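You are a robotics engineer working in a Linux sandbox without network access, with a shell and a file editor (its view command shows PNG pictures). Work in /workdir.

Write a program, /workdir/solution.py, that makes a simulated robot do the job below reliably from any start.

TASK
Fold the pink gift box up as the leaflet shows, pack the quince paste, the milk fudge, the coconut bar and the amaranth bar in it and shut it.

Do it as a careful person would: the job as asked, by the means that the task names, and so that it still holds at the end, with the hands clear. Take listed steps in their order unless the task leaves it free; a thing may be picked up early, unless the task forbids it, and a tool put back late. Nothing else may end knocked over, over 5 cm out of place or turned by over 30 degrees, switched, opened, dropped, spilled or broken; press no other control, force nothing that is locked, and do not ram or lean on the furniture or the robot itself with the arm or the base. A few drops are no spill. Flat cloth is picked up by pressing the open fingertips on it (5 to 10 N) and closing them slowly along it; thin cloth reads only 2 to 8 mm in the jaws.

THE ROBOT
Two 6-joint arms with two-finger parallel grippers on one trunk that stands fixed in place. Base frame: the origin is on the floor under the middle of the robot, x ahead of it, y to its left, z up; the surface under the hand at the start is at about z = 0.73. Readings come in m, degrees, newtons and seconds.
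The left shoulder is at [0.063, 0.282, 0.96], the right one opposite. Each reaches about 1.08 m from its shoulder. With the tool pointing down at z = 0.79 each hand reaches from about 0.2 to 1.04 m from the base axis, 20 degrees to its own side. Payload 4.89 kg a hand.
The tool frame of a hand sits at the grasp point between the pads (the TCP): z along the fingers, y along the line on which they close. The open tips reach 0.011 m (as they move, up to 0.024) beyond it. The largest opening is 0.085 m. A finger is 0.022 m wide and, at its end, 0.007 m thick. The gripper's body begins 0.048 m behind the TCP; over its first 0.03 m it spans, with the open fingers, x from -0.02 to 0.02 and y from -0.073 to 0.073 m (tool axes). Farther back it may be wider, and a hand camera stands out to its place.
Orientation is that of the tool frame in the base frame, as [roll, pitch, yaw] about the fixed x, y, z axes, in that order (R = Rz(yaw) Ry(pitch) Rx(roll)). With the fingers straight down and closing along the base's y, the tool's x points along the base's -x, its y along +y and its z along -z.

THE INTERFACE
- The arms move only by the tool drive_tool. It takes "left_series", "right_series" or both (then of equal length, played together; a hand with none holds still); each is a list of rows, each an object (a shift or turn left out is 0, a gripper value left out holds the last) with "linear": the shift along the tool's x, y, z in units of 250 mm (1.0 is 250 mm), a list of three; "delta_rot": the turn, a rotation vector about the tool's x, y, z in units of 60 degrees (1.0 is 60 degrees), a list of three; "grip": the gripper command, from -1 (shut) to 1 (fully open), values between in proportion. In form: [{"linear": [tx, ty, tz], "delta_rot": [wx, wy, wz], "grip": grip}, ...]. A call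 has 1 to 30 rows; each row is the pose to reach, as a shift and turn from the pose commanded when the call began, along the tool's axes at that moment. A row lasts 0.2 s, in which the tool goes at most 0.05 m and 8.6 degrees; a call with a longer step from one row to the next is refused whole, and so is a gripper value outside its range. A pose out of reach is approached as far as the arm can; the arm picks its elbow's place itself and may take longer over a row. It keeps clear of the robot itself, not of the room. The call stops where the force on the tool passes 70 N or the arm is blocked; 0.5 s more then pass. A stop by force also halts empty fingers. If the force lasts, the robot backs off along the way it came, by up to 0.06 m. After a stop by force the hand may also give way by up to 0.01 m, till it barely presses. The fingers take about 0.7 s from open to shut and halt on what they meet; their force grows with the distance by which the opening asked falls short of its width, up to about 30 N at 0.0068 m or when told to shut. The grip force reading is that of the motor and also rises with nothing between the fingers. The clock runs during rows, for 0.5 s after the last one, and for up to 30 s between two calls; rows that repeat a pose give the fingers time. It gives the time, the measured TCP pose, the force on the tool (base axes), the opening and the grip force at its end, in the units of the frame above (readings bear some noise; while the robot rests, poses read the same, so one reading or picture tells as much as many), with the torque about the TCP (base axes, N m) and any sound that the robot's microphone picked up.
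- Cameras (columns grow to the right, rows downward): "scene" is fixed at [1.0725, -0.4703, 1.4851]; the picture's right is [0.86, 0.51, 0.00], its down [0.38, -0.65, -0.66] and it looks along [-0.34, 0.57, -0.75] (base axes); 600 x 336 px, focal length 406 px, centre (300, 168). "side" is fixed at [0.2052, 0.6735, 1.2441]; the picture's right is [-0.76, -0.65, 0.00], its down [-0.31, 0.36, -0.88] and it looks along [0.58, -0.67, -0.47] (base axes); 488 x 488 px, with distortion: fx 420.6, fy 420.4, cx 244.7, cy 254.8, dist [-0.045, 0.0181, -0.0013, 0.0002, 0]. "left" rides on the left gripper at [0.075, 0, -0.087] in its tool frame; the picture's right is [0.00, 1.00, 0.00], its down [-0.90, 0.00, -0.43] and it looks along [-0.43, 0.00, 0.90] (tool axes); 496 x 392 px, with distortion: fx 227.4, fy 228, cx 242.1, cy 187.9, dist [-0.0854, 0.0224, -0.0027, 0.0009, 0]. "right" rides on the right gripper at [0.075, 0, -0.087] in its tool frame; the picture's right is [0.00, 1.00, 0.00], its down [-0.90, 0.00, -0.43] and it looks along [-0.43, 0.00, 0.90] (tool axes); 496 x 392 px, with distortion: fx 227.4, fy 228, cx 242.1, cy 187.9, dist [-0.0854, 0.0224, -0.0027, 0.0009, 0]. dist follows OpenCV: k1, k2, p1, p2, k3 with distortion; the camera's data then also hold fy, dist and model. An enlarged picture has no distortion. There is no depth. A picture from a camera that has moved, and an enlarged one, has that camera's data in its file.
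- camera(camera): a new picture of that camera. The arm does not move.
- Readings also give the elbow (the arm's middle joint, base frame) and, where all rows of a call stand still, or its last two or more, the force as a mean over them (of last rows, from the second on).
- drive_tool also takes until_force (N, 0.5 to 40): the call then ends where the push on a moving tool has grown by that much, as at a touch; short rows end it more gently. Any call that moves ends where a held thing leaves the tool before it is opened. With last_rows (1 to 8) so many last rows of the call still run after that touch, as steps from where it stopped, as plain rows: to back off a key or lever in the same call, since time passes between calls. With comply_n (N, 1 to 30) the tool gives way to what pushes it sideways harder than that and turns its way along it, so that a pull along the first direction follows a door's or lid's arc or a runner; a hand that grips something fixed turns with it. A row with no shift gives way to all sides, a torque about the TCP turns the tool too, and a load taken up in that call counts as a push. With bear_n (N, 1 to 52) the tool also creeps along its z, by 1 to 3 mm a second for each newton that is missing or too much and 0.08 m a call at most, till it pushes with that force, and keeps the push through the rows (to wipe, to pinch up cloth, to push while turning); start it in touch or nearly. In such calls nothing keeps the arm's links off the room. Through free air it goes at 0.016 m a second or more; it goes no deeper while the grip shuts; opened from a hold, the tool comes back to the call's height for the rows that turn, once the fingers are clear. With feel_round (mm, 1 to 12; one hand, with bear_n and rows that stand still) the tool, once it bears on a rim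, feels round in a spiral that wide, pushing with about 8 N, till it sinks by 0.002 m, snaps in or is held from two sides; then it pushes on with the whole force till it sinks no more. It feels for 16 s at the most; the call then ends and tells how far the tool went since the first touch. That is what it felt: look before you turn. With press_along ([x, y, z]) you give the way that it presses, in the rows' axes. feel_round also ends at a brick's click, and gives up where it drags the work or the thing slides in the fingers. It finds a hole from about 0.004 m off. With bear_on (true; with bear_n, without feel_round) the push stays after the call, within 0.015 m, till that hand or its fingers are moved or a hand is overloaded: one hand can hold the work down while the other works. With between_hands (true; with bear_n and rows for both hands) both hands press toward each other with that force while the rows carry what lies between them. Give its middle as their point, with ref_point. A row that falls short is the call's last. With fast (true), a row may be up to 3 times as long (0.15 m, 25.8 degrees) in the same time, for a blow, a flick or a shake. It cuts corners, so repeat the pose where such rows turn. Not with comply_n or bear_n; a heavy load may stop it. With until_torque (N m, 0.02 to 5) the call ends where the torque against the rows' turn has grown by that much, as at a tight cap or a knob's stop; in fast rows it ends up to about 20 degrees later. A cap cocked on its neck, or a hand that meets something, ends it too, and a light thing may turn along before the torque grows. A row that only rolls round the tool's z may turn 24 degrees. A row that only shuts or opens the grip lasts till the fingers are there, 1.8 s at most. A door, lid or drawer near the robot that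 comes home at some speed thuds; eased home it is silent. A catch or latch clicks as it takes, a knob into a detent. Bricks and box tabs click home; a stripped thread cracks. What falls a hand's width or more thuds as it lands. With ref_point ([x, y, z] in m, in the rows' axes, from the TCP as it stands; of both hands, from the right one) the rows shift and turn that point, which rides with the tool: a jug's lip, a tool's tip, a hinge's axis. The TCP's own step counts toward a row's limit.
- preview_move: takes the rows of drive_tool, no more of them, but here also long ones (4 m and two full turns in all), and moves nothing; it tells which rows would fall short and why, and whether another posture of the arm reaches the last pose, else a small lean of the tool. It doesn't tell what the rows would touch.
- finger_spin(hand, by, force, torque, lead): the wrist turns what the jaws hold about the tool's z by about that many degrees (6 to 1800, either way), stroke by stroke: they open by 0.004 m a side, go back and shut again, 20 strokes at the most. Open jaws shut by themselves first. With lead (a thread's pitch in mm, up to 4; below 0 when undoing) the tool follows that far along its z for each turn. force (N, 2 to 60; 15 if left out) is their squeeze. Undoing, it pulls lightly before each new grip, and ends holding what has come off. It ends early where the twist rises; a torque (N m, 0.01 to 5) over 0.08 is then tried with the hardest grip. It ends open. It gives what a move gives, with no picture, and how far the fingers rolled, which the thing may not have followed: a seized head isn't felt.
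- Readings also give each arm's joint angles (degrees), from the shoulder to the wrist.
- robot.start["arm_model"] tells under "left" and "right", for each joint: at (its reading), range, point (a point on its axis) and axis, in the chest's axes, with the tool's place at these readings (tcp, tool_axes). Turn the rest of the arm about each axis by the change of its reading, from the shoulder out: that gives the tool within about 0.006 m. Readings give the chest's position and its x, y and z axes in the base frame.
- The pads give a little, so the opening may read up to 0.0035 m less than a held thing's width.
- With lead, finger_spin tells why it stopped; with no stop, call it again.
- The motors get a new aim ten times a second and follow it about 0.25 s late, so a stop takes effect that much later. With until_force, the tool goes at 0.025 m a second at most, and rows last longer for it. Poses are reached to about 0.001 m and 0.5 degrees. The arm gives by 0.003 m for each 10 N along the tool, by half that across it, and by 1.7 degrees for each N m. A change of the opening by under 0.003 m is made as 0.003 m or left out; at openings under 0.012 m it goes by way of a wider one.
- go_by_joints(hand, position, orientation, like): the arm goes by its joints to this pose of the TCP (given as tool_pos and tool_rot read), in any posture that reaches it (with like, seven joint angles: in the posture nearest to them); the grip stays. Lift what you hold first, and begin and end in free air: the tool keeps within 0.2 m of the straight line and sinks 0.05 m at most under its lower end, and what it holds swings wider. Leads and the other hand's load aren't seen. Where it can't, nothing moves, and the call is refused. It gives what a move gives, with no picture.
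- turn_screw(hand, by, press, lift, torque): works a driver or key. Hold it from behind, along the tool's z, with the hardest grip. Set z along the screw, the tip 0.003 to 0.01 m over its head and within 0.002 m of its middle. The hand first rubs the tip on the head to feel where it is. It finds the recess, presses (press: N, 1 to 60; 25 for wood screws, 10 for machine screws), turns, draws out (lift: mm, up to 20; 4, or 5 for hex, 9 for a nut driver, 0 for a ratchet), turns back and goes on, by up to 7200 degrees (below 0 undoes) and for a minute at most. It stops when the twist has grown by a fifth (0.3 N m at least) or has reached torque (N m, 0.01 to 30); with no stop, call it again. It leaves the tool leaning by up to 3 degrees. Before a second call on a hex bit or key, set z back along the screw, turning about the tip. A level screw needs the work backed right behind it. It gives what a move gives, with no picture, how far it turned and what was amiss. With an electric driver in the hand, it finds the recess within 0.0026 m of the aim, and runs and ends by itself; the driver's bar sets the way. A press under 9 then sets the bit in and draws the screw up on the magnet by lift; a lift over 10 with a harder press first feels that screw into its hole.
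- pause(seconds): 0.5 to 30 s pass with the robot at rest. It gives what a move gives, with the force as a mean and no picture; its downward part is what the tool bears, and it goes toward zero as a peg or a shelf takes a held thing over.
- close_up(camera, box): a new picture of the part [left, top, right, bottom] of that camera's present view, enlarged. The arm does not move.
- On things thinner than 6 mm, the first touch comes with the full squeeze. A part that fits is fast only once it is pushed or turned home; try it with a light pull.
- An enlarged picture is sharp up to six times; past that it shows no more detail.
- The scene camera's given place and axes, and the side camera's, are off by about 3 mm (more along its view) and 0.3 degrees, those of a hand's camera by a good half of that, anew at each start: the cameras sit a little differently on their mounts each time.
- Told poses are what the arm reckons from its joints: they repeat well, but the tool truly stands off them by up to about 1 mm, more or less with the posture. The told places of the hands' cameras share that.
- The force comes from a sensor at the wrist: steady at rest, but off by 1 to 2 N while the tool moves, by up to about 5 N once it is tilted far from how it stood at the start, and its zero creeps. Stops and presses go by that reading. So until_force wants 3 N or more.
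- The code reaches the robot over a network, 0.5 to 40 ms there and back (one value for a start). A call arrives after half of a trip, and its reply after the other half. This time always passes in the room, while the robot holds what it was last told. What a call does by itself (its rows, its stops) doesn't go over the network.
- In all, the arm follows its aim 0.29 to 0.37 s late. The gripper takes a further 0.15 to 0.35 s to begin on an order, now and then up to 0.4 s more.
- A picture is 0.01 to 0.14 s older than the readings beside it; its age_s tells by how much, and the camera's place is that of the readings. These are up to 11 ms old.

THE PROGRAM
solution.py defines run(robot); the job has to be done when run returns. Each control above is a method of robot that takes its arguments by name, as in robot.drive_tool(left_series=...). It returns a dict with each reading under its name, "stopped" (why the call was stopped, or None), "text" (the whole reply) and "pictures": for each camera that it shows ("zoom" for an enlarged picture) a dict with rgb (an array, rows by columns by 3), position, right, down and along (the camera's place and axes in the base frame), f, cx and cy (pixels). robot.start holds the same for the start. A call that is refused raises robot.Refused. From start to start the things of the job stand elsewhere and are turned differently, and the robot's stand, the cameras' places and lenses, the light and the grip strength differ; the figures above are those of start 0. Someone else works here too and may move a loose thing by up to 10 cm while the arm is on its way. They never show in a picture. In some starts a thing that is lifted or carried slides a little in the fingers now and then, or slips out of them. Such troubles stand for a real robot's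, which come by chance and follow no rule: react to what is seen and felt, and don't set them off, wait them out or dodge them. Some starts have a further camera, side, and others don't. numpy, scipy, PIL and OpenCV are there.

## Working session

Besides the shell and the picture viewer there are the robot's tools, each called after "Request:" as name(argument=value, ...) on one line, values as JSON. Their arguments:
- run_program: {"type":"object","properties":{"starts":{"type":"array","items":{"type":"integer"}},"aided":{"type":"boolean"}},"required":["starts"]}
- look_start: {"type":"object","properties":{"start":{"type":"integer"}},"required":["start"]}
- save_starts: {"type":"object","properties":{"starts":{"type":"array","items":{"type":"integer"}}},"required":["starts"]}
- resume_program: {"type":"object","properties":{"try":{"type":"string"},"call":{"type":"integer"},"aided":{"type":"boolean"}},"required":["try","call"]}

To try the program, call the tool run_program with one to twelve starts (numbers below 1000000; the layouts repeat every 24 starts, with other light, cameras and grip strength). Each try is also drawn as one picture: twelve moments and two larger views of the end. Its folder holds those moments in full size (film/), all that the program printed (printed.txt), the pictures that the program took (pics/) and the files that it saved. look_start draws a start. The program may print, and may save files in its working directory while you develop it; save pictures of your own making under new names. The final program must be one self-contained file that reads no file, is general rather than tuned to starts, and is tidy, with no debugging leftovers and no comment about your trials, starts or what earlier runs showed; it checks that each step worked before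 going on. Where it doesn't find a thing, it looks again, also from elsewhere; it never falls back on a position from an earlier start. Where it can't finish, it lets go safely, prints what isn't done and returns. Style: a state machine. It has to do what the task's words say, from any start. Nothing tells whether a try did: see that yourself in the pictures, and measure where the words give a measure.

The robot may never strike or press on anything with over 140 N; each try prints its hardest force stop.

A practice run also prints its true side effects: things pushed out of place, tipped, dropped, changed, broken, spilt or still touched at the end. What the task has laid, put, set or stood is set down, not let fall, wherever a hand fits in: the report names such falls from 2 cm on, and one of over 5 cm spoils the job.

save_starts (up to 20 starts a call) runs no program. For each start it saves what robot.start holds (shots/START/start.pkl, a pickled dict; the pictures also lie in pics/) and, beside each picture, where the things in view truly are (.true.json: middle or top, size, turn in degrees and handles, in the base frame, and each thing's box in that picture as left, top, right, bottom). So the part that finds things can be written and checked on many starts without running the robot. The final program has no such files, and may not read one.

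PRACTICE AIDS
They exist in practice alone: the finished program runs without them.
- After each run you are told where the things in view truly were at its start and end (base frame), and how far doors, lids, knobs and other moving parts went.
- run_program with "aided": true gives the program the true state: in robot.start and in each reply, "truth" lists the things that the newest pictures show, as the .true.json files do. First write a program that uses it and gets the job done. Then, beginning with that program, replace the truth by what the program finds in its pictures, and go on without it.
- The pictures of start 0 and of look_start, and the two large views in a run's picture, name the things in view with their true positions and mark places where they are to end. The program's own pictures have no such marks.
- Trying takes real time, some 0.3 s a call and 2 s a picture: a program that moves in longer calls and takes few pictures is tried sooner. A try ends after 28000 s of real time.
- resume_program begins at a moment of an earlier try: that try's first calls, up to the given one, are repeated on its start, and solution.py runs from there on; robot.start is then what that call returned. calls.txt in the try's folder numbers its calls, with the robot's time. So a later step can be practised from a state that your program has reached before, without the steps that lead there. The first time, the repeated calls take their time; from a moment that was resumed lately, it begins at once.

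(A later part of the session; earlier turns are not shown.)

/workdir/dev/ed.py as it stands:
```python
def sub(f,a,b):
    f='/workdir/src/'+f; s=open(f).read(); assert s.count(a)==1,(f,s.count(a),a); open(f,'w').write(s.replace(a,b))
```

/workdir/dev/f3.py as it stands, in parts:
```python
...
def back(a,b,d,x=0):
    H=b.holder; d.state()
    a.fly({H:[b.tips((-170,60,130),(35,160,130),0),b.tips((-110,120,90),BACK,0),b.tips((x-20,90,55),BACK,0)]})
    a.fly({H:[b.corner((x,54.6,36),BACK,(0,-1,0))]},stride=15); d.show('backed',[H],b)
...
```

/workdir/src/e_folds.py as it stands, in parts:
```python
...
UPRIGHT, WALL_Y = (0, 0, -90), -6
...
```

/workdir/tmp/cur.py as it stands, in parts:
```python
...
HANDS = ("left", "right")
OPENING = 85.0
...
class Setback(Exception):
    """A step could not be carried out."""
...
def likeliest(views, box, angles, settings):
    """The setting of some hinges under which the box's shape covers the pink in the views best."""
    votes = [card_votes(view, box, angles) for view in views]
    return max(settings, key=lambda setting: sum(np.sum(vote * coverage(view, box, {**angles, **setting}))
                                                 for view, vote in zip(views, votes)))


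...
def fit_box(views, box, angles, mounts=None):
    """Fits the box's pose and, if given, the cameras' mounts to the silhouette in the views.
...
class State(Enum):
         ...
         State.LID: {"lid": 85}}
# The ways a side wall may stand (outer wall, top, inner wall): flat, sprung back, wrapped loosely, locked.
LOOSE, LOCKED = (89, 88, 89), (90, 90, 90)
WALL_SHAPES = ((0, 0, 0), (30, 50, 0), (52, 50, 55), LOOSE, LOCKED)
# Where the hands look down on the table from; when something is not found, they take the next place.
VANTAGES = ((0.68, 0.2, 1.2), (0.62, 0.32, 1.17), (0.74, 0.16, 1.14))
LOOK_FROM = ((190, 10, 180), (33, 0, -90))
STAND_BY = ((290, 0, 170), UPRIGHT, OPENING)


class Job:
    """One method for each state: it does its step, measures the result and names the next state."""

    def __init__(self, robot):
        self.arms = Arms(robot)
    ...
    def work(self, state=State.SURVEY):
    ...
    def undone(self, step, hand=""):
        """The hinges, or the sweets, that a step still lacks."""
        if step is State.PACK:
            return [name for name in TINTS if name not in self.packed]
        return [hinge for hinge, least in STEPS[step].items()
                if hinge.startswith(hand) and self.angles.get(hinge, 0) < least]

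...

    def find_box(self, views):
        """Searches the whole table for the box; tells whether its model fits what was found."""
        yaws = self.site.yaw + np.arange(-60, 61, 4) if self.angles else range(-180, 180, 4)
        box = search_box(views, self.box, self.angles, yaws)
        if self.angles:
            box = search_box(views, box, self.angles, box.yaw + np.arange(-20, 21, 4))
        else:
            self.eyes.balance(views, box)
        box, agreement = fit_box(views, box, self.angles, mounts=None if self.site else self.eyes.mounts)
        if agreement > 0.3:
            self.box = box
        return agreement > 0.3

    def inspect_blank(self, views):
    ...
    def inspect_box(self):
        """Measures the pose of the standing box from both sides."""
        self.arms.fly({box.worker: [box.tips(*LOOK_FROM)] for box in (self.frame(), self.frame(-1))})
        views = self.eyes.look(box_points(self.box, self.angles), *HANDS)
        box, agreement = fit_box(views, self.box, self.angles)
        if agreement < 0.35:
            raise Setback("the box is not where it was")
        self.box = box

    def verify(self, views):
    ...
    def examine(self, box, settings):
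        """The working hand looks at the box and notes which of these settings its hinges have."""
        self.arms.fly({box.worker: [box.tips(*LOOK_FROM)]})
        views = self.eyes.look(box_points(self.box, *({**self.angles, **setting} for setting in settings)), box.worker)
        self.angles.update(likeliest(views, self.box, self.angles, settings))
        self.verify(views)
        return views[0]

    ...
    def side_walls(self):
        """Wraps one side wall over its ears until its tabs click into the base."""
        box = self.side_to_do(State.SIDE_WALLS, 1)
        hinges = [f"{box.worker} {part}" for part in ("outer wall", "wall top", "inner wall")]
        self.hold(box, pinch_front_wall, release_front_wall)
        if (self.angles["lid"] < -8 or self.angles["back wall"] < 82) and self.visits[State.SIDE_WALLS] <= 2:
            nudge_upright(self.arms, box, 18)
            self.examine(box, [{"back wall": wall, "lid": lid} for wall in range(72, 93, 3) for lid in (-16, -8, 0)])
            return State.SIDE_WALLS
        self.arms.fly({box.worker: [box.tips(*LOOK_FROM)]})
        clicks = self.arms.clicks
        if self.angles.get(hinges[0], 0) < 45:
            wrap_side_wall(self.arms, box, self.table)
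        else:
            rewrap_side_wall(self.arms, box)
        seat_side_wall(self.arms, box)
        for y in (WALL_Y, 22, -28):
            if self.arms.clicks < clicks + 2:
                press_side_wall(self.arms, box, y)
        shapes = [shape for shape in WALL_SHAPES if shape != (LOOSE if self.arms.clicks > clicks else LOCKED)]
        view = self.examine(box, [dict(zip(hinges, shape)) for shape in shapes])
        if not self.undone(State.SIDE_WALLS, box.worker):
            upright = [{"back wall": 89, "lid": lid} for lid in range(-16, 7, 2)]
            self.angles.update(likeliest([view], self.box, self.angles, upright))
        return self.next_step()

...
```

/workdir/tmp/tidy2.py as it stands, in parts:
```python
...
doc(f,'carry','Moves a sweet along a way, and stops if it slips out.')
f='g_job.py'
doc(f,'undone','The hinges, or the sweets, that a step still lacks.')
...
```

```bash
cd /workdir; cat src/e_folds.py
```

```text
# -------- Folding -----------------------------------------------------------------------------------------------------

# Each motion takes the box's frame as its working hand sees it. A crease keeps only about three fifths of its bend,
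# so free panels are bent far over and held there while the card sets.
SETTING_TIME, HOLDING_FORCE = 5, 25
TIPPING_LEAN, UNDER_LEAN, BASE_LEAN = (46, -110, -110), (52, 5, -90), (25, 180, -90)
PINCH_LEAN, PINCH_X = (28, 180, 180), -32
FLAP_LEAN, FLAP_X = (14, 180, 180), -22
UPRIGHT, WALL_Y = (0, 0, -90), -6
CLOSING_ROUND = ((69, 31, 44), (69.5, 26, 38), (71.5, 20, 32), (74, 15, 27), (76.5, 11, 22), (76.5, 10, 22))
BACKING_LEAN = (44, 127, 112)
WAY_BEHIND = (((-200, 50, 150), (30, 165, 170)), ((-135, 92, 70), (44, 135, 120)), ((-15, 80, 40), BACKING_LEAN))
# Back wall's angle, lid's angle, place along the lid, X, the hand's lean and its gap from the card.
LID_LIFT = ((10, 7, 121, 61, (52, 5, -90), 10), (18, 14, 121, 61, (52, 8, -90), 10),
            (27, 21, 121, 60, (52, 15, -90), 9), (36, 28, 120, 59, (52, 25, -90), 7),
            (45, 35, 118, 58, (52, 38, -90), 4), (55, 42, 115, 58, (52, 50, -90), 0),
            (60, 35, 70, 58, (52, 55, -90), 0), (68, 26, 25, 58, (52, 55, -90), 0), (78, 22, 3, 58, (52, 55, -90), 0))
# A panel's angle and the hand's lean at it.
BACK_EAR_LEANS = ((-20, 52, 45, -105), (0, 52, 30, -118), (20, 52, 15, -118), (40, 51, -3, -118), (60, 45, -20, -112),
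                  (80, 38, -25, -105), (120, 38, -30, -105), (160, 34, -40, -95))
WING_LEANS = ((-30, 50, 40, -90), (0, 50, 30, -90), (60, 50, -10, -90), (110, 50, -40, -90), (150, 50, -60, -90))


def lean_at(angle, leans):
    angles, *columns = zip(*leans)
    return [np.interp(angle, angles, column) for column in columns]


def press_base(arms, box, x=-40, y=8, lean=BASE_LEAN):
    """The holding hand presses the base on the table, and goes on pressing."""
    arms.fly({box.holder: [box.corner((x, y, 22), lean), box.corner((x, y, 6), lean)]})
    arms.bear(box.holder, HOLDING_FORCE, stay=True)


def press_base_from_front(arms, box):
    press_base(arms, box, -20, -8, TIPPING_LEAN)


def release_base(arms, box):
    arms.lift_off(box.holder)
    arms.fly({box.holder: [box.tips((-90, 0, 110), BASE_LEAN)]})


def behind_lid(box, wall, lid, along, x, lean, gap=0):
    """The waypoint that touches the lid (along > 0) or the back wall from outside, `along` mm from their hinge."""
    angle = wall + lid if along > 0 else wall
    push = np.array([0, -sin(angle), cos(angle)])
    crease = np.array([x, HALF_DEPTH + WALL * cos(wall), CARD / 2 + WALL * sin(wall)])
    point = crease + along * np.array([0, cos(angle), sin(angle)])
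    return box.corner(point - push * (CARD / 2 + gap), lean, push + (-0.05, 0, 0))


def under_lid(box, point):
    return box.corner(point, UNDER_LEAN, (-0.3, 0, 1))


def approach_blank(arms, box):
    """The holding hand goes over the front wall, the working hand beside the lid."""
    arms.fly({box.holder: [box.corner((-20, -65, z), TIPPING_LEAN) for z in (90, 10)],
              box.worker: [under_lid(box, (130, 228, 120)), under_lid(box, (100, 228, 22))]})


def lift_lid(arms, box):
    """Tips the blank over the table's edge so that a finger gets under the lid, and lifts it with the back wall."""
    arms.move({box.holder: [box.corner((-20, -64, -11), TIPPING_LEAN)]}, stride=5)
    arms.fly({box.worker: [under_lid(box, (62, 226, 19))]}, stride=20)
    arms.move({box.holder: [box.corner((-20, -65, 10), TIPPING_LEAN)]}, stride=8)
    press_base_from_front(arms, box)
    arms.move({box.worker: [behind_lid(box, *station) for station in LID_LIFT]}, stride=30)


def go_behind_lid(arms, box, wall, lid, along):
    arms.fly({box.worker: [box.tips((180, 130, 90), (50, 40, -90)),
                           behind_lid(box, wall, lid, along, 55, (52, 52, -90), 10)]})


def bend_wall(arms, box, way, stride):
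    """Bends a wall over the pressed base and holds it there. A jolt near the end is no reason to start afresh."""
    try:
        arms.move({box.worker: way}, stride=stride)
    except Setback:
        if np.linalg.norm(arms.aim[box.worker][0] - way[-1][0]) > 0.025:
            raise
        arms.settle(box.holder)
        arms.bear(box.holder, HOLDING_FORCE, stay=True)
        arms.move({box.worker: way[-1:]}, stride=4)
    arms.wait(SETTING_TIME)


def set_back_wall(arms, box):
    """Bends the back wall far over the base and lets it spring back upright."""
    def at(angle, gap=0):
        lean = lean_at(angle, ((100, 52, 55, -90), (105, 52, 55, -85), (145, 42, 55, -45)))
        return behind_lid(box, angle, 0, -8, np.interp(angle, (90, 150), (56, 50)), lean, gap)

    bend_wall(arms, box, [at(angle) for angle in (90, 105, 120, 135, 147, 158)], 30)
    arms.fly({box.worker: [at(135), at(115), at(95), at(80, 12), box.tips((140, 115, 95), (45, 40, -90))]}, stride=30)


def set_front_wall(arms, box):
    """Lifts the front wall from below the table's edge, bends it far over and lets it spring back upright."""
    def at(angle):
        push = np.array([0, sin(angle), cos(angle)])
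        point = np.array([35, -HALF_DEPTH - 42 * cos(angle), CARD / 2 + 42 * sin(angle)]) - push * CARD / 2
        return box.corner(point, (np.interp(angle, (90, 150), (35, 12)), -70, -70), push if angle > 40 else (0, 1, 0.3))

    lean = (35, -70, -70)
    arms.fly({box.worker: [box.corner((100, -150, 100), lean), box.corner((35, -125, -25), lean, (0, 1, 0.3))]})
    bend_wall(arms, box, [at(angle) for angle in (-35, -20, *range(0, 136, 15), 146, 154)], 20)
    arms.fly({box.worker: [at(135), at(115), at(95), at(75), box.tips((70, -90, 100), lean)]}, stride=25)


def pinching(box, x, y, z, lean):
    """The waypoint that shuts the jaws on upright card."""
    return *box.tips((x, y, z), lean, 2)[:2], 0


def pinch(arms, hand, waypoint, what):
    arms.move({hand: [waypoint] * 3})
    if arms.width(hand) < CARD / 2:
        raise Setback(f"the fingers missed the {what}")


def pinch_front_wall(arms, box):
    arms.fly({box.holder: [box.tips((PINCH_X + dx, y, z), PINCH_LEAN, 30)
                           for dx, y, z in ((-70, -60, 130), (-19, -56, 66), (0, -56, 30))]})
    pinch(arms, box.holder, pinching(box, PINCH_X, -HALF_DEPTH, 30, PINCH_LEAN), "front wall")


def release_front_wall(arms, box):
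    arms.grip(box.holder, 24)
    arms.fly({box.holder: [box.tips(point, PINCH_LEAN, 24) for point in ((PINCH_X - 19, -55, 66), (-150, -60, 125))]})


def slide_box(arms, box):
    """Slides the box, held by its front wall, to this pose."""
    arms.move({box.holder: [pinching(box, PINCH_X, -HALF_DEPTH, 30, PINCH_LEAN)]}, stride=15, swing=4)


def on_ear(box, end, angle, lean, height=7):
    """The waypoint that pushes on the front (end = -1) or back (1) ear when it stands at this angle."""
    push = np.array([-sin(angle), -end * cos(angle), 0])
    z = height - tip_corners(attitude(*lean), 0)[:, 2].min()
    point = np.array([HALF_WIDTH + 32 * cos(angle), end * (HALF_DEPTH - 32 * sin(angle)), z])
    return box.touching(point - push * CARD / 2, lean, push)


def set_front_ear(arms, box):
    def at(angle, height=7):
        return on_ear(box, -1, angle, (18, angle - 90, -90), height)

    arms.fly({box.worker: [at(-45, 75), at(-45)]})
    arms.move({box.worker: [at(angle) for angle in np.linspace(-45, 160, 12)]}, stride=30)
    arms.wait(SETTING_TIME)
    arms.fly({box.worker: [at(135), at(110), at(90), at(72), at(72, 80)]}, stride=30)


def set_back_ear(arms, box):
    def at(angle):
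        return on_ear(box, 1, angle, lean_at(angle, BACK_EAR_LEANS))

    arms.fly({box.worker: [box.tips((190, 20, 100), (45, 20, -90)), box.tips((170, 95, 30), (52, 45, -105)), at(-40)]})
    arms.move({box.worker: [at(angle) for angle in np.linspace(-40, 160, 14)]}, stride=30)
    arms.wait(SETTING_TIME)
    arms.fly({box.worker: [*map(at, (140, 120, 100, 85, 70)), box.tips((150, 0, 80), (40, -20, -100))]}, stride=30)


def nudge_upright(arms, box, forward):
    """Pushes the lid `forward` degrees, which stands it and the sagged back wall up again."""
    def at(wall, lid, gap=0):
        return behind_lid(box, wall, lid, 25, 55, (52, 50, -90), gap)

    go_behind_lid(arms, box, 75, -20, 25)
    arms.move({box.worker: [at(80, -16), at(92, -12), at(92, forward)]}, stride=8)
    arms.wait(3)
    arms.fly({box.worker: [at(80, -16, 6)]}, stride=8)
    arms.fly({box.worker: [box.tips((180, 130, 90), (50, 40, -90))]})


def inner_finger(box, point, lean, width):
    """The waypoint that puts at a point the tip of the finger nearer to the box's middle."""
    across = attitude(*lean)[:, 1]
    return box.tips(np.asarray(point) + across * np.sign(across[0]) * (width / 2 + 3.2), lean, width)


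def astride(box, stations):
    """Waypoints with a finger on either side of the side wall, for stations of X, Z and opening."""
    return [box.tips((x, WALL_Y, z), UPRIGHT, width) for x, z, width in stations]


def wrap_side_wall(arms, box, table):
    """Lifts the side from below, lays it over the ears and turns the inner wall down beside them."""
    y, off_table = WALL_Y, min(-41, -20 - table.inland(box.to_base((207, 0, 0))))

    def lifting(angle):
        radius = np.interp(angle, (0, 60), (104, 92))
        point = (85.85 + radius * cos(angle) + 4 * sin(angle),
                 np.interp(angle, (12, 34, 52, 90), (off_table, -41, -41, y)),
                 CARD / 2 + radius * sin(angle) - 4 * cos(angle))
        lean = lean_at(angle, ((25, 35, -25, -90), (80, 35, -10, -90)))
        return inner_finger(box, point, lean, np.interp(angle, (25, 70), (0, 54)))

    def laying(angle, along=40):
        point = (85.3 - along * sin(angle) + 3 * cos(angle), y, 52.8 + along * cos(angle) + 2 * sin(angle))
        return inner_finger(box, point, lean_at(angle, ((0, 35, -10, -90), (62, 20, 0, -90), (115, 3, 0, -90))), 54)

    high, low, under = (inner_finger(box, (x, off_table, z), (35, -25, -90), 0)
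                        for x, z in ((212, 70), (209, 18), (207, -13)))
    arms.fly({box.worker: [high, low]})
    arms.fly({box.worker: [under]}, stride=5, until_force=10)
    arms.move({box.worker: [lifting(angle) for angle in (-5, 0, 12, 25, 34, 43, 52, 61, 70, 80, 90)]}, stride=20)
    arms.move({box.worker: [laying(angle) for angle in (10, 25, 40, 55, 70, 85)]}, stride=15)
    turning_down = [laying(100, 41), laying(112, 42), inner_finger(box, (44, y, 33), UPRIGHT, 50)]
    arms.move({box.worker: turning_down + astride(box, CLOSING_ROUND)}, stride=4)


def rewrap_side_wall(arms, box):
    """One finger stands a side that has sprung back up again, the other creases its top and turns the inner wall down."""
    def at(x, z, tilt, width):
        return box.tips((x, WALL_Y, z), (tilt, 0, -90), width)

    arms.fly({box.worker: [at(125, 105, 40, 54), at(120, 52, 40, 54)]})
    arms.move({box.worker: [at(67, 52, 40, 54)]}, stride=6)
    arms.move({box.worker: [at(77, 54, 50, 30)] + [at(84, 54, 52, 8)] * 4}, stride=2)
    arms.move({box.worker: [at(83, 40, 52, 8)]}, stride=2)
    arms.wait(SETTING_TIME)
    turning_down = [at(84, 52, 52, 8), at(75, 48, 38, 32), at(69.5, 42, 25, 41), at(67.5, 35, 10, 44)]
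    arms.move({box.worker: turning_down + astride(box, CLOSING_ROUND)}, stride=3)


def seat_side_wall(arms, box):
    """Squeezes the inner wall against the outer one, so that its tabs stand over their slots.

    The inner finger stays on it while the jaws ease off, and strokes it down until the slots hold the tabs."""
    arms.move({box.worker: [(*box.tips((82.5, WALL_Y, 10), UPRIGHT, 10)[:2], 0)] * 5})
    x = box.from_base(arms.pose(box.worker)[0])[0]
    arms.move({box.worker: astride(box, [(x + 1.5, 10, 0)] * 2 + [(x + 3, 10, 9)] * 3)})
    arms.move({box.worker: astride(box, [(x + 3, 4.5, 9)] * 2)}, stride=2)
    arms.move({box.worker: astride(box, [(x, 5, 16)] * 2)})
    arms.fly({box.worker: astride(box, [(x, 62, 16)])}, stride=25)


def press_side_wall(arms, box, y):
    """Presses on the wall's top to drive its tabs into their slots."""
    arms.fly({box.worker: [box.tips((83, y, z), UPRIGHT) for z in (62, 58)]})
    arms.bear(box.worker, 15)
    arms.lift_off(box.worker)


def pinch_flap(arms, box):
    arms.fly({box.holder: [box.tips((FLAP_X + dx, y, z), FLAP_LEAN, 40)
                           for dx, y, z in ((-140, 10, 240), (-13, 55, 228), (0, 55, 172))]})
    pinch(arms, box.holder, pinching(box, FLAP_X, 54.5, 172, FLAP_LEAN), "flap")


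def release_flap(arms, box):
    arms.grip(box.holder, 30)
    arms.fly({box.holder: [box.tips((FLAP_X - 13, 55, 228), FLAP_LEAN, 30),
                           box.tips((-180, 10, 230), (25, 180, -130), 30)]})


def set_wing(arms, box):
    """Bends a wing far in from behind and lets it spring back square."""
    def at(angle):
        lean, push = lean_at(angle, WING_LEANS), np.array([-sin(angle), -cos(angle), 0])
        return box.touching(np.array([77.8 + 30 * cos(angle), 54 - 30 * sin(angle), 116]) - push * CARD / 2, lean, push)

    arms.fly({box.worker: [box.tips((190, 20, 150), (45, 20, -90)), box.tips((170, 95, 125), (50, 40, -90)), at(-30)]})
    arms.move({box.worker: [at(angle) for angle in np.linspace(-30, 146, 12)]}, stride=30)
    arms.wait(SETTING_TIME)
    arms.fly({box.worker: [*map(at, (125, 100, 80, 65)), box.tips((170, 0, 130), (45, -10, -90))]}, stride=30)


def back_box(arms, box):
    """The holding hand stands behind the back wall, so that the box cannot slide away."""
    arms.fly({box.holder: [box.tips(*station) for station in WAY_BEHIND]})
    arms.fly({box.holder: [box.corner((0, 53.6, 36), BACKING_LEAN, (0, -1, 0))]}, stride=15)


def leave_back(arms, box):
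    arms.fly({box.holder: [box.tips(*station) for station in WAY_BEHIND[::-1]]})


def set_flap(arms, box):
    """The hand that pinches the flap bends it forward about its crease and lets go.

    It eases the lid back meanwhile, so that the hand turns no further than level and the arm stays off the table."""
    position, axes, _ = pinching(box, FLAP_X, 54.5, 172, FLAP_LEAN)
    hinge, crease = box.to_base([(0, 54.5, RIM), (0, 54.5, RIM + LID)])

    def at(angle, width=None, off=0.0):
        bend, ease = (turn(heading(box.yaw), part) for part in (angle, np.interp(angle, (66, 102), (0, -12))))
        return hinge + ease @ (crease - hinge + bend @ (position + UP * off - crease)), ease @ bend @ axes, width

    arms.move({box.holder: [at(angle) for angle in np.linspace(0, 102, 9)]})
    arms.wait(SETTING_TIME)
    arms.move({box.holder: [at(angle) for angle in (90, 78, 66)]})
    arms.grip(box.holder, 30)
    arms.fly({box.holder: [at(66, 30, 0.05)]})


def tuck_flap(arms, box, lid, flap):
    """One finger draws the lid down by the flap and, with the other on the lid, steers it in behind the front wall."""
    def at(lid, flap, gap=0.0):
        down_flap, down_lid = np.array([0, -sin(lid + flap), cos(lid + flap)]), np.array([0, sin(lid), -cos(lid)])
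        out = np.array([0, cos(lid + flap), sin(lid + flap)])
        on_flap = 29 * down_flap + out * CARD / 2
        from_lid = on_flap - np.array([0, cos(lid), sin(lid)]) * CARD / 2
        chord = down_lid * (from_lid @ down_lid + math.sqrt(38 ** 2 - np.cross(from_lid, down_lid)[0] ** 2)) - from_lid
        tilt = max(math.degrees(math.atan2(chord[2], chord[1])), 15 - lid / 4, 4)
        across = np.array([0, cos(tilt), sin(tilt)])
        crease = np.array([0, HALF_DEPTH, RIM]) - LID * down_lid
        return box.tips(crease + on_flap + out * (gap + max(0, 6.5 * across @ out)) + 19 * across, (tilt, -90, 0), 38)

    arms.fly({box.worker: [at(lid, flap, 45), at(lid, flap, 8)]})
    drawing = ((3, 68), (15, 74), (30, 84), (45, 96))
    arms.move({box.worker: [at(max(lid, angle), bend) for angle, bend in drawing]}, stride=12)
    steering = ((55, 111), (61, 119), (65, 117), (69, 110))
    arms.move({box.worker: [at(max(lid, angle), bend) for angle, bend in steering]}, stride=5)


def press_lid(arms, box):
    """The back finger takes the lid over and presses it home."""
    def at(lid, tilt):
        out, across = np.array([0, cos(lid), sin(lid)]), np.array([0, cos(tilt), sin(tilt)])
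        point = np.array([0, HALF_DEPTH - 73 * sin(lid), RIM + 73 * cos(lid)])
        return box.tips(point + out * (CARD / 2 + max(0, -6.5 * across @ out)) - 19 * across, (tilt, -90, 0), 38)

    closing = ((71, 20), (75, 8), (81, -4), (87, -10), (91.5, -12))
    arms.move({box.worker: [at(*station) for station in closing]}, stride=8)
    arms.wait(SETTING_TIME)
    arms.fly({box.worker: [arms.raised(box.worker, 120)]})
```

```bash
cd /workdir; cat dev/r2.sh; cat dev/b.sh; ls -t dev/x*.py | head -3; cat $(ls -t dev/x*.py | head -1); cat runs/101_start217/printed.txt; tail -60 runs/101_start217/calls.txt | cut -c1-120
```

```text
#!/bin/bash
cd /workdir; cat src/[a-g]_*.py dev/wrap.py $1 > solution.py
cat >> solution.py <<'P'
_run=run
def run(robot):
    robot.start.setdefault('arm_model',{h:{'point':[[0.063,s*0.282,0.0]]} for h,s in (('left',1),('right',-1))})
    _run(robot)
P
python3 -m py_compile solution.py && echo built
#!/bin/bash
# b.sh [STOP_AT] [state file] [experiment]
cd /workdir; cat src/[a-g]_*.py dev/wrap.py $3 > solution.py
[ -n "$1" ] && [ "$1" != - ] && echo "STOP_AT='$1'" >> solution.py
[ -n "$2" ] && [ "$2" != - ] && echo "RESUME='$(cat $2)'" >> solution.py
python3 -m py_compile solution.py && echo built; date
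dev/x114.py
dev/x113.py
dev/x112.py

def show(job,spy,tag,hand='left'):
    spy.T={}
    for c in ('left','right','side'): spy.camera(camera=c)
    r=job.arms.reading
    print(tag,'tcp',job.box.facing(-1).from_base(job.arms.pose(hand)[0]).round(1),'w',job.arms.width(hand),'g',job.arms.squeeze(hand),'F',r[hand+'_ft_force'],'Fh',r['right_ft_force'],'clicks',job.arms.clicks,tangles(spy.T.values()))

def seat_logged(job,spy,box,D=3):
    arms=job.arms
    arms.move({box.worker: [(*box.tips((82.5, WALL_Y, 10), UPRIGHT, 10)[:2], 0)] * 5})
    x = box.from_base(arms.pose(box.worker)[0])[0]
    show(job,spy,'squeezed')
    arms.move({box.worker: astride(box, [(x + 1.5, 10, 0)] * 2 + [(x + D, 10, 9)] * 3)})
    arms.move({box.worker: astride(box, [(x + D, 4.5, 9)] * 2)}, stride=2)
    show(job,spy,'stroked')
    arms.move({box.worker: astride(box, [(x, 5, 16)] * 2)})
    show(job,spy,'open')
    arms.fly({box.worker: astride(box, [(x, 62, 16)])}, stride=25)
    show(job,spy,'up')
    press_side_wall(arms, box, WALL_Y)
    show(job,spy,'pressed')
def experiment(job,spy):
    job.box=BoxFrame((0.6432,0.0571,0.73),-91.3); box=job.box.facing(-1); arms=job.arms; y=WALL_Y
    move=arms.move; k=[0]
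    def logged(*a,**kw):
        move(*a,**kw); k[0]+=1; show(job,spy,f'm{k[0]}')
    arms.move=logged
    rewrap_side_wall(arms,box)
    arms.move=move
    seat_logged(job,spy,box)
SIDE_WALLS: the box has been moved
SURVEY: the box is not where it was
SURVEY: the box is not where it was
SURVEY: the box is not where it was
Not done: left inner wall, right inner wall, quince paste, milk fudge, coconut bar, amaranth bar, left wing, right wing, flap, lid
281 484.9 s close_up
282 486.6 s drive_tool
283 488.0 s drive_tool
284 490.3 s drive_tool
285 491.3 s pause
286 491.3 s close_up
287 492.3 s pause
288 492.3 s close_up
289 495.4 s drive_tool
290 496.4 s pause
291 496.4 s close_up
292 497.4 s pause
293 497.4 s close_up
294 500.7 s drive_tool
295 501.7 s pause
296 501.8 s close_up
297 502.8 s pause
298 502.8 s close_up
299 505.8 s drive_tool
300 506.8 s pause
301 506.9 s close_up
302 507.9 s pause
303 507.9 s close_up
304 510.8 s drive_tool
305 511.8 s pause
306 511.8 s close_up
307 512.8 s pause
308 512.8 s close_up
309 516.8 s drive_tool
310 517.8 s pause
311 517.8 s close_up
312 518.8 s pause
313 518.8 s close_up
314 521.0 s drive_tool
315 522.0 s pause
316 522.0 s close_up
317 523.1 s pause
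318 523.1 s close_up
319 529.0 s drive_tool
320 531.3 s drive_tool
321 532.3 s pause
322 532.3 s close_up
323 532.3 s close_up
324 533.9 s drive_tool
325 535.3 s drive_tool
326 537.5 s drive_tool
327 538.5 s pause
328 538.5 s close_up
329 539.6 s pause
330 539.6 s close_up
331 542.0 s drive_tool
332 543.0 s pause
333 543.0 s close_up
334 544.0 s pause
335 544.0 s close_up
336 546.9 s drive_tool
337 547.9 s pause
338 547.9 s close_up
339 548.9 s pause
340 548.9 s close_up
```

```bash
cd /workdir; cat dev/wrap.py; sed -n 255,284p runs/101_start217/calls.txt | cut -c1-120 | tr '\n' ';'; ls runs/101_start217; ls runs | tail -20; cat dev/ed.py
```

```text
# ---------------------------------------------------------------- development only
import json, pickle, base64, zlib, traceback, time as _time
np.set_printoptions(suppress=True,linewidth=250,precision=2)
LOG=[]; REC=[]
def print(*a):
    LOG.append(' '.join(('%.2f'%x if isinstance(x,(float,np.floating)) else str(x)) for x in a).replace('np.float64','').replace('np.float32',''))
    open('log.txt','w').write('\n'.join(LOG)+'\n')
def tangles(tr):
    o=[]
    for t in tr:
        if t['name']=='pink gift box': o.insert(0,f"box {t['centre'][0]*1000:.0f},{t['centre'][1]*1000:.0f},{t['yaw']:.0f}"+(f" t{t['tilt']}" if t['tilt'] else ''))
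        elif 'now' in t and t['name'].startswith('pink') and abs(t['now'])>0.9: o.append(''.join(w[0] for w in t['name'][14:].split())+'=%.0f'%t['now'])
    return ' '.join(sorted(o))
class Spy:
    def __init__(s,r,start): s.Refused=r.Refused; s.r=r; s.start=start; s.n=0; s.T={}; s.t=0; s.truth=[]; s.pic=0
    def __getattr__(s,name):
        def call(**k):
            s.n+=1; r=getattr(s.r,name)(**k); s.t=r.get('time',s.t)
            if r.get('pictures'):
                s.truth=r.get('truth',[]); s.pic=s.n
                for t in s.truth: s.T[t['name']]=t
            extra=[l for l in r['text'].split('\n') if l.strip() and not l.startswith(('left_','right_','chest','time','stopped','stops so')) and 'joints allow' not in l] if name=='drive_tool' else []
            if r.get('stopped') or extra:
                fr=[f.name for f in traceback.extract_stack() if f.name not in('move','fly','grip','call','run','work','<module>','wrapper') and f.filename==traceback.extract_stack()[-1].filename]
                print(f'   ! {s.n}','/'.join(fr[-2:]),(r.get('stopped') or '').replace('; the commanded pose is now the measured one','').replace('stopped in ',''),*extra,*([f"{h[0]}:z{r[h+'_tool_pos'][2]:.3f} w{r[h+'_gripper_width']*1000:.1f} F{r[h+'_grip_force']}" for h in HANDS if h+'_series' in k] if r.get('stopped') else []))
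            return r
        return call
def pose_of(b): return None if b is None else ([float(v) for v in b.origin],float(b.yaw),int(b.side))
def dump(job):
    d={}
    for k,v in job.__dict__.items():
        if k in('arms','eyes','grid') or callable(v): continue
        if k=='load': v=None
        if isinstance(v,BoxFrame): v=('BF',pose_of(v))
        elif isinstance(v,Table): v=('TB',{a:b for a,b in v.__dict__.items() if a!='grid'})
        elif k=='sweets': v=('SW',{n:(w.origin,w.yaw,w.score,w.tint) for n,w in v.items()})
        elif isinstance(v,State): v=('ST',v.name)
        elif k=='packed': v=('SW',{n:(w.origin,w.yaw,w.score,w.tint) for n,w in v.items()})
        elif k=='holds': v=('HO',{h:(f.__name__,pose_of(b)) for h,(f,b) in v.items()})
        elif k=='visits': v=('VI',{a.name:b for a,b in v.items()})
        d[k]=v
    d['_mounts']=job.eyes.mounts; d['_aim']=job.arms.aim; d['_gains']=job.eyes.gains
    return d
def restore(job,d):
    for h in HANDS: job.eyes.mounts[h][:]=d['_mounts'][h]
    job.arms.aim=d['_aim']; job.eyes.gains.update(d.get('_gains',{}))
    for k,v in d.items():
        if k[0]=='_': continue
        if isinstance(v,tuple) and v and isinstance(v[0],str):
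            if v[0]=='BF': v=BoxFrame(*v[1])
            elif v[0]=='TB': t=Table.__new__(Table); t.__dict__.update(v[1]); t.grid=job.grid; v=t
            elif v[0]=='SW': v={n:Sweet(*w) for n,w in v[1].items()}
            elif v[0]=='HO': v={h:(globals()[f],BoxFrame(*b)) for h,(f,b) in v[1].items()}
            elif v[0]=='VI': v=Counter({State[a]:b for a,b in v[1].items()})
        setattr(job,k,v)
def run(robot):
    start=dict(robot.start); R=globals().get('RESUME'); state=State.SURVEY
    if R: R=pickle.loads(zlib.decompress(base64.b64decode(R))); start['arm_model']=R['_model']
    spy=Spy(robot,start); spy.n=R['_n'] if R else 0
    job=Job(spy)
    if R: restore(job,R); state=State[R['_state']]
    glance=job.eyes.glance
    def logged_look(points,*hands):
        views=[]
        for h in hands:
            views+=glance(points,h)
            REC.append(dict(n=spy.n,hand=h,by=['/'.join(f.name for f in traceback.extract_stack()[-6:-1]),''],truth=spy.truth,box=pose_of(job.box),angles=dict(job.angles),mount=job.eyes.mounts[h].tolist(),
              sweets={n:pose_of(w) for n,w in job.sweets.items()},packed={n:pose_of(w) for n,w in job.packed.items()},arms={g:[np.array(v).tolist() for v in job.arms.pose(g)]+[job.arms.width(g)] for g in HANDS},position=views[-1].position.tolist()))
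        json.dump(REC,open('looks.json','w'),default=float)
        return views
    job.eyes.glance=logged_look
    pick=job.pick_up
    def logged_pick(name,grip):
        g=None
        try: g=pick(name,grip); return g
        finally:
            t=spy.T.get(name); print(f'   pick {spy.n}',name[:3],grip.hand[0],int(grip.span),grip.tilt,f'w={job.arms.width(grip.hand):.1f} F={job.arms.squeeze(grip.hand)}',t and (t['centre'],t['yaw']),g and t and g.from_base(t['centre'])[:2].round())
    job.pick_up=logged_pick
    hold=job.hold
    def logged_hold(box,take,release):
        new=box.holder not in job.holds
        hold(box,take,release)
        if new and 'pinch' in take.__name__: print(f'   {take.__name__} w={job.arms.width(box.holder):.1f} F={job.arms.squeeze(box.holder)}')
    job.hold=logged_hold
    STOP=globals().get('STOP_AT')
    for st in State:
        if st.name.lower() not in vars(Job): continue
        def wrapper(st=st,f=getattr(job,st.name.lower())):
            if st.name==STOP: raise KeyboardInterrupt
            d=dump(job); d.update(_n=spy.n,_state=st.name,_model=start['arm_model']); open(f'state_{spy.n}.b64','wb').write(base64.b64encode(zlib.compress(pickle.dumps(d))))
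            n0,A0,P0=spy.n,dict(job.angles),set(job.packed); r=None
            try: r=f(); return r
            finally:
                t=spy.T.get('pink gift box'); e=t and job.box.from_base(t['centre'])
                ch={k:v for k,v in job.angles.items() if A0.get(k)!=v}
                def ta(k):
                    t=[t for t in spy.truth if t['name'][14:].replace('lid wing','wing').replace('tuck flap','flap')==k]; return '%.0f'%t[0]['now'] if t else '?'
                o=[f'#{n0} {st.name} {spy.t:.0f}s {job.box.origin[0]*1000:.0f},{job.box.origin[1]*1000:.0f},{job.box.yaw:.1f}',(f"e({e[0]:.0f},{e[1]:.0f},{wrapped(t['yaw']-job.box.yaw):.0f})" if t else '')]
                o+=[''.join(w[0] for w in k.split())+f'={v:.0f}/{ta(k)}' for k,v in ch.items()]
                if st is State.SURVEY and job.site and n0<3: o+=['site',(job.site.origin[:2]*1000).round(),job.site.side,' '.join(f"{n[:3]}{w.score:.2f}"+(f"e{np.linalg.norm(w.origin[:2]-spy.T[n]['centre'][:2])*1000:.0f}" if n in spy.T else '') for n,w in job.sweets.items())]
                for n in set(job.packed)-P0: w=job.packed[n]; o+=[n[:3],job.box.from_base(w.origin)[:2].round(),round(wrapped(w.yaw-job.box.yaw,180)),n in spy.T and (job.box.from_base(spy.T[n]['centre']).round(),spy.T[n]['tilt'])]
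                print(*o)
        setattr(job,st.name.lower(),wrapper)
    try: experiment(job,spy) if 'experiment' in globals() else job.work(state)
    except KeyboardInterrupt: print('stopped on purpose')
    except Exception: print(traceback.format_exc()[-600:])
    print(f'[{spy.t:.0f}s #{spy.n}] end')
255 449.2 s close_up;256 450.7 s drive_tool;257 451.9 s drive_tool;258 453.8 s drive_tool;259 455.6 s drive_tool;260 458.6 s drive_tool;261 459.6 s pause;262 459.6 s close_up;263 460.6 s pause;264 460.7 s close_up;265 466.7 s drive_tool;266 468.5 s drive_tool;267 469.5 s pause;268 469.5 s close_up;269 469.5 s close_up;270 471.2 s drive_tool;271 472.6 s drive_tool;272 474.8 s drive_tool;273 475.8 s pause;274 475.8 s close_up;275 476.9 s pause;276 476.9 s close_up;277 482.3 s drive_tool;278 483.9 s drive_tool;279 484.9 s pause;280 484.9 s close_up;281 484.9 s close_up;282 486.6 s drive_tool;283 488.0 s drive_tool;284 490.3 s drive_tool;calls.txt
film
film.png
pics
printed.txt
solution.py
101_start220
101_start221
101_start222
101_start223
102_start217
103_start217
104_start217
105_start217
106_start217
107_start217
108_start217
109_start217
110_start217
111_start217
112_start217
113_start217
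114_start217
115_start217
116_start217
117_start217
def sub(f,a,b):
    f='/workdir/src/'+f; s=open(f).read(); assert s.count(a)==1,(f,s.count(a),a); open(f,'w').write(s.replace(a,b))
```

```bash
cd /workdir; python3 - <<'E'
import sys; sys.path.insert(0,'dev')
from ed import sub
sub('e_folds.py','''    """One finger stands a side that has sprung back up again, the other creases its top and turns the inner wall down."""''',
 '''    """One finger stands up a side that has sprung back, the other creases its top and turns the inner wall down."""''')
sub('g_job.py','''WALL_SHAPES = ((0, 0, 0), (30, 50, 0), (52, 50, 55), LOOSE, LOCKED)
''','''SPRUNG = ((0, 0, 0), (30, 50, 0), (52, 50, 55), (52, 31, 73))
''')
sub('g_job.py','''# The ways a side wall may stand (outer wall, top, inner wall): flat, sprung back, wrapped loosely, locked.
''','''# The ways a side wall may stand (outer wall, top, inner wall): wrapped loosely, locked, flat or sprung back.
''')
sub('g_job.py','''STAND_BY = ((290, 0, 170), UPRIGHT, OPENING)
''','''STAND_BY = ((290, 0, 170), UPRIGHT, OPENING)


def side_settings(hand, shapes):
    return [{f"{hand} {part}": angle for part, angle in zip(("outer wall", "wall top", "inner wall"), shape)}
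            for shape in shapes]
''')
sub('g_job.py','''    def find_box(self, views):
''','''    def drifts(self):
        """While the side walls are being wrapped: for each wall not yet locked, the settings it may have sagged to."""
        loose = [hand for hand in HANDS if self.undone(State.SIDE_WALLS, hand) and not self.undone(State.EARS)]
        groups = [side_settings(hand, (*SPRUNG, LOOSE)) for hand in loose]
        if len(loose) == 2:
            groups += [BACK_SETTINGS, [{"front wall": angle} for angle in range(90, 74, -5)]]
        return groups

    def fit(self, views, box, least, mounts=None):
        """Fits the model to the views, reading sagged walls anew if need be; tells whether enough of it agrees."""
        angles, drifts = dict(self.angles), self.drifts()
        for _ in range(4 if drifts else 1):
            box, agreement = fit_box(views, box, angles, mounts)
            if agreement > least:
                self.box, self.angles = box, angles
                return True
            for settings in drifts:
                angles.update(likeliest(views, box, angles, settings))
        return False

    def find_box(self, views):
''')
sub('g_job.py','''        box, agreement = fit_box(views, box, self.angles, mounts=None if self.site else self.eyes.mounts)
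        if agreement > 0.3:
            self.box = box
        return agreement > 0.3
''','''        return self.fit(views, box, 0.3, mounts=None if self.site else self.eyes.mounts)
''')
sub('g_job.py','''        box, agreement = fit_box(views, self.box, self.angles)
        if agreement < 0.35:
            raise Setback("the box is not where it was")
        self.box = box
''','''        if not self.fit(views, self.box, 0.35):
            raise Setback("the box is not where it was")
''')
sub('g_job.py','''        hinges = [f"{box.worker} {part}" for part in ("outer wall", "wall top", "inner wall")]
''','')
sub('g_job.py','''            self.examine(box, [{"back wall": wall, "lid": lid} for wall in range(72, 93, 3) for lid in (-16, -8, 0)])
''','''            self.examine(box, BACK_SETTINGS)
''')
sub('g_job.py','''self.angles.get(hinges[0], 0) < 45''','''self.angles.get(f"{box.worker} outer wall", 0) < 45''')
sub('g_job.py','''        shapes = [shape for shape in WALL_SHAPES if shape != (LOOSE if self.arms.clicks > clicks else LOCKED)]
        view = self.examine(box, [dict(zip(hinges, shape)) for shape in shapes])
''','''        view = self.examine(box, side_settings(box.worker, (*SPRUNG, LOCKED if self.arms.clicks > clicks else LOOSE)))
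''')
sub('g_job.py','''# Where the hands look down''','''BACK_SETTINGS = [{"back wall": wall, "lid": lid} for wall in range(72, 93, 3) for lid in (-16, -8, 0)]
# Where the hands look down''')
E
cat src/[a-g]_*.py > tmp/cur.py; awk 'length>120{print FILENAME": "FNR}' src/*.py; python3 -m py_compile tmp/cur.py; grep -n "WALL_SHAPES\|hinges\[" tmp/cur.py; ls runs/102_start217 | head -50; cat runs/102_start217/log.txt | cut -c1-200 | tail -20
```

```text
calls.txt
film
film.png
log.txt
looks.json
pics
printed.txt
solution.py
state_109.b64
state_122.b64
state_132.b64
state_145.b64
state_15.b64
state_163.b64
state_172.b64
state_188.b64
state_2.b64
state_204.b64
state_212.b64
state_229.b64
state_33.b64
state_38.b64
state_56.b64
state_61.b64
state_79.b64
state_84.b64
state_94.b64
state_99.b64
#84 DRAG 149s 737,97,-124.1 e(-2,-1,0)
#94 SURVEY 154s 654,69,-95.1 e(-1,-1,0)
#99 DRAG 173s 654,69,-95.1 e(-1,-1,0)
#109 SURVEY 188s 644,63,-91.3 e(-1,-1,0)
#122 DRAG 206s 644,63,-91.3 e(-1,-1,0)
#132 SURVEY 221s 641,61,-90.5 e(-1,-1,-1)
#145 BACK_WALL 260s 641,61,-90.5 e(-0,-3,-1) bw=84/83 l=-16/-16
#163 FRONT_WALL 283s 641,61,-90.5 e(-1,-1,-1) fw=90/87
   pinch_front_wall w=2.0 F=37.7
#172 EARS 323s 641,61,-90.5 e(-2,1,0) bw=76/77 rfe=96/94 rbe=87/86
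   pinch_front_wall w=2.0 F=37.1
#188 EARS 367s 641,61,-90.5 e(-2,-0,0) lfe=93/93 lbe=90/90
#204 SIDE_WALLS 382s 641,61,-90.5 e(-3,-1,0) bw=84/85 l=0/-3
   ! 225 press_side_wall/bear  heard: click, click
#212 SIDE_WALLS 412s 641,61,-90.5 e(-2,-0,0) bw=89/87 l=-6/-4 low=90/? lwt=90/? liw=90/84
   pinch_front_wall w=2.0 F=37.3
   ! 246 press_side_wall/bear  heard: click, click
#229 SIDE_WALLS 451s 641,61,-90.5 e(-2,1,0) l=-4/-4 row=90/? rwt=90/? riw=90/90
stopped on purpose
[451s #250] end
```

```bash
cd /workdir; cat > dev/x115.py <<'E'

def experiment(job,spy):
    job.angles.update(side_settings('left',[(52,50,55)])[0])
    spy.n=255
    job.visits[State.SIDE_WALLS]=3
    job.work(State.RECOVER)
E
dev/b.sh PACK runs/102_start217/state_212.b64 dev/x115.py
```

```text
built
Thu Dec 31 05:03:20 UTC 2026
```

Request:
resume_program(try="101_start217", call=255, aided=true)

```text
start 217: the program ran to its end; ended at 628 s after 98 calls; force stops 0; side effects: none; picture: runs/118_start217/film.png
truly, at the start (base frame, m): pink gift box middle [0.737, 0.099, 0.731], turned -124.0 degrees; quince paste middle [0.712, 0.44, 0.739], turned 75.0 degrees; pink gift box inside top [0.74, 0.097, 0.732], turned -124.0 degrees; milk fudge middle [0.975, -0.126, 0.739], turned -92.0 degrees; coconut bar middle [0.758, -0.179, 0.739], turned -55.0 degrees; amaranth bar middle [0.991, 0.227, 0.739], turned 178.0 degrees; pink gift box right inner wall middle [0.642, -0.04, 0.731], turned to 0.0 degrees (shut 90.0, open 0.0); pink gift box right wall top middle [0.658, -0.017, 0.731], turned to 0.0 degrees (shut 90.0, open 0.0); pink gift box right outer wall middle [0.674, 0.006, 0.731], turned to -0.0 degrees (shut 90.0, open 0.0); pink gift box right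 front ear middle [0.612, 0.054, 0.731], turned to -0.0 degrees (shut 90.0, open 0.0); pink gift box right back ear middle [0.741, -0.033, 0.731], turned to 0.0 degrees (shut 90.0, open 0.0); pink gift box right lid wing middle [0.814, -0.071, 0.731], turned to 0.0 degrees (shut 90.0, open 0.0); pink gift box front wall middle [0.671, 0.143, 0.731], turned to 0.0 degrees (shut 90.0, open 0.0); pink gift box left front ear middle [0.732, 0.231, 0.731], turned to -0.0 degrees (shut 90.0, open 0.0); pink gift box back wall middle [0.803, 0.054, 0.731], turned to -0.0 degrees (shut 90.0, open 0.0); pink gift box lid middle [0.867, 0.01, 0.731], turned to -0.0 degrees (shut 90.0, open 0.0)
truly, at the end (base frame, m): pink gift box middle [0.635, 0.069, 0.731], turned -90.0 degrees; quince paste middle [0.712, 0.44, 0.739], turned 75.0 degrees; pink gift box inside top [0.639, 0.069, 0.732], turned -90.0 degrees; milk fudge middle [0.918, -0.161, 0.739], turned -90.0 degrees; coconut bar middle [0.848, -0.16, 0.739], turned -86.0 degrees; amaranth bar middle [0.83, 0.333, 0.739], turned -95.0 degrees; pink gift box left lid wing middle [0.705, 0.166, 0.836], turned to 0.0 degrees (shut 90.0, open 0.0); pink gift box right lid wing middle [0.706, -0.028, 0.836], turned to 0.0 degrees (shut 90.0, open 0.0); pink gift box left wall top middle [0.635, 0.189, 0.773], turned to 35.6 degrees (shut 90.0, open 0.0); pink gift box left inner wall middle [0.635, 0.165, 0.784], turned to 74.8 degrees (shut 90.0, open 0.0); pink gift box tuck flap middle [0.721, 0.069, 0.907], turned to 1.0 degrees (shut 90.0, open 0.0); pink gift box right front ear middle [0.603, -0.02, 0.756], turned to 76.0 degrees (shut 90.0, open 0.0); pink gift box right inner wall middle [0.635, -0.099, 0.732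], turned to 0.9 degrees (shut 90.0, open 0.0); pink gift box right wall top middle [0.635, -0.071, 0.731], turned to 0.9 degrees (shut 90.0, open 0.0); pink gift box right back ear middle [0.668, -0.017, 0.758], turned to 84.3 degrees (shut 90.0, open 0.0); pink gift box left outer wall middle [0.635, 0.172, 0.751], turned to 49.8 degrees (shut 90.0, open 0.0)
truly, parts that move: pink gift box right inner wall turns from 90 (shut) to 0 (open) degrees: 0 at the start, 0 to 1 on the way, 0.9 at the end; pink gift box right wall top turns from 90 (shut) to 0 (open) degrees: 0 at the start, 0 to 0.9 on the way, 0.9 at the end; pink gift box right outer wall turns from 90 (shut) to 0 (open) degrees: -0 at the start, -0 to 4.5 on the way, 0.2 at the end; pink gift box right front ear turns from 90 (shut) to 0 (open) degrees: -0 at the start, -0 to 94.3 on the way, 76 at the end; pink gift box right back ear turns from 90 (shut) to 0 (open) degrees: 0 at the start, 0 to 84.7 on the way, 84.3 at the end; pink gift box right lid wing turns from 90 (shut) to 0 (open) degrees: 0 at the start, 0 to 0 on the way, 0 at the end; pink gift box front wall turns from 90 (shut) to 0 (open) degrees: 0 at the start, 0 to 91.7 on the way, 87.2 at the end; pink gift box left front ear turns from 90 (shut) to 0 (open) degrees: -0 at the start, -0 to 92.9 on the way, 89.4 at the end
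```

```bash
cd /workdir; cat runs/118_start217/log.txt | cut -c1-220
```

```text
#255 RECOVER 456s 641,61,-90.5 e(-7,1,-1)
#259 SURVEY 469s 636,68,-90.2 e(0,6,-1) bw=75/? l=-8/? row=0/? rwt=0/1 riw=0/1
   pinch_front_wall w=2.0 F=38.2
   ! 275 side_walls/rewrap_side_wall row 16 (left hand): the held thing left the tool l:z0.799 w8.1 F0.3
   ! 279 side_walls/rewrap_side_wall row 29 (left hand): the held thing left the tool l:z0.765 w22.4 F1.6
#269 SIDE_WALLS 526s 636,68,-90.2 e(-1,-1,0)
   ! 301 side_walls/rewrap_side_wall row 15 (left hand): the held thing left the tool l:z0.800 w6.4 F1.8
#297 SIDE_WALLS 574s 636,68,-90.2 e(-1,-1,0)
   ! 326 side_walls/rewrap_side_wall row 16 (left hand): the held thing left the tool l:z0.799 w8.5 F0.2
#322 SIDE_WALLS 622s 636,68,-90.2 e(-1,-1,0)
Not done: left inner wall, right inner wall, quince paste, milk fudge, coconut bar, amaranth bar, left wing, right wing, flap, lid
#347 GIVE_UP 628s 636,68,-90.2 e(-1,-1,0)
[628s #351] end
```

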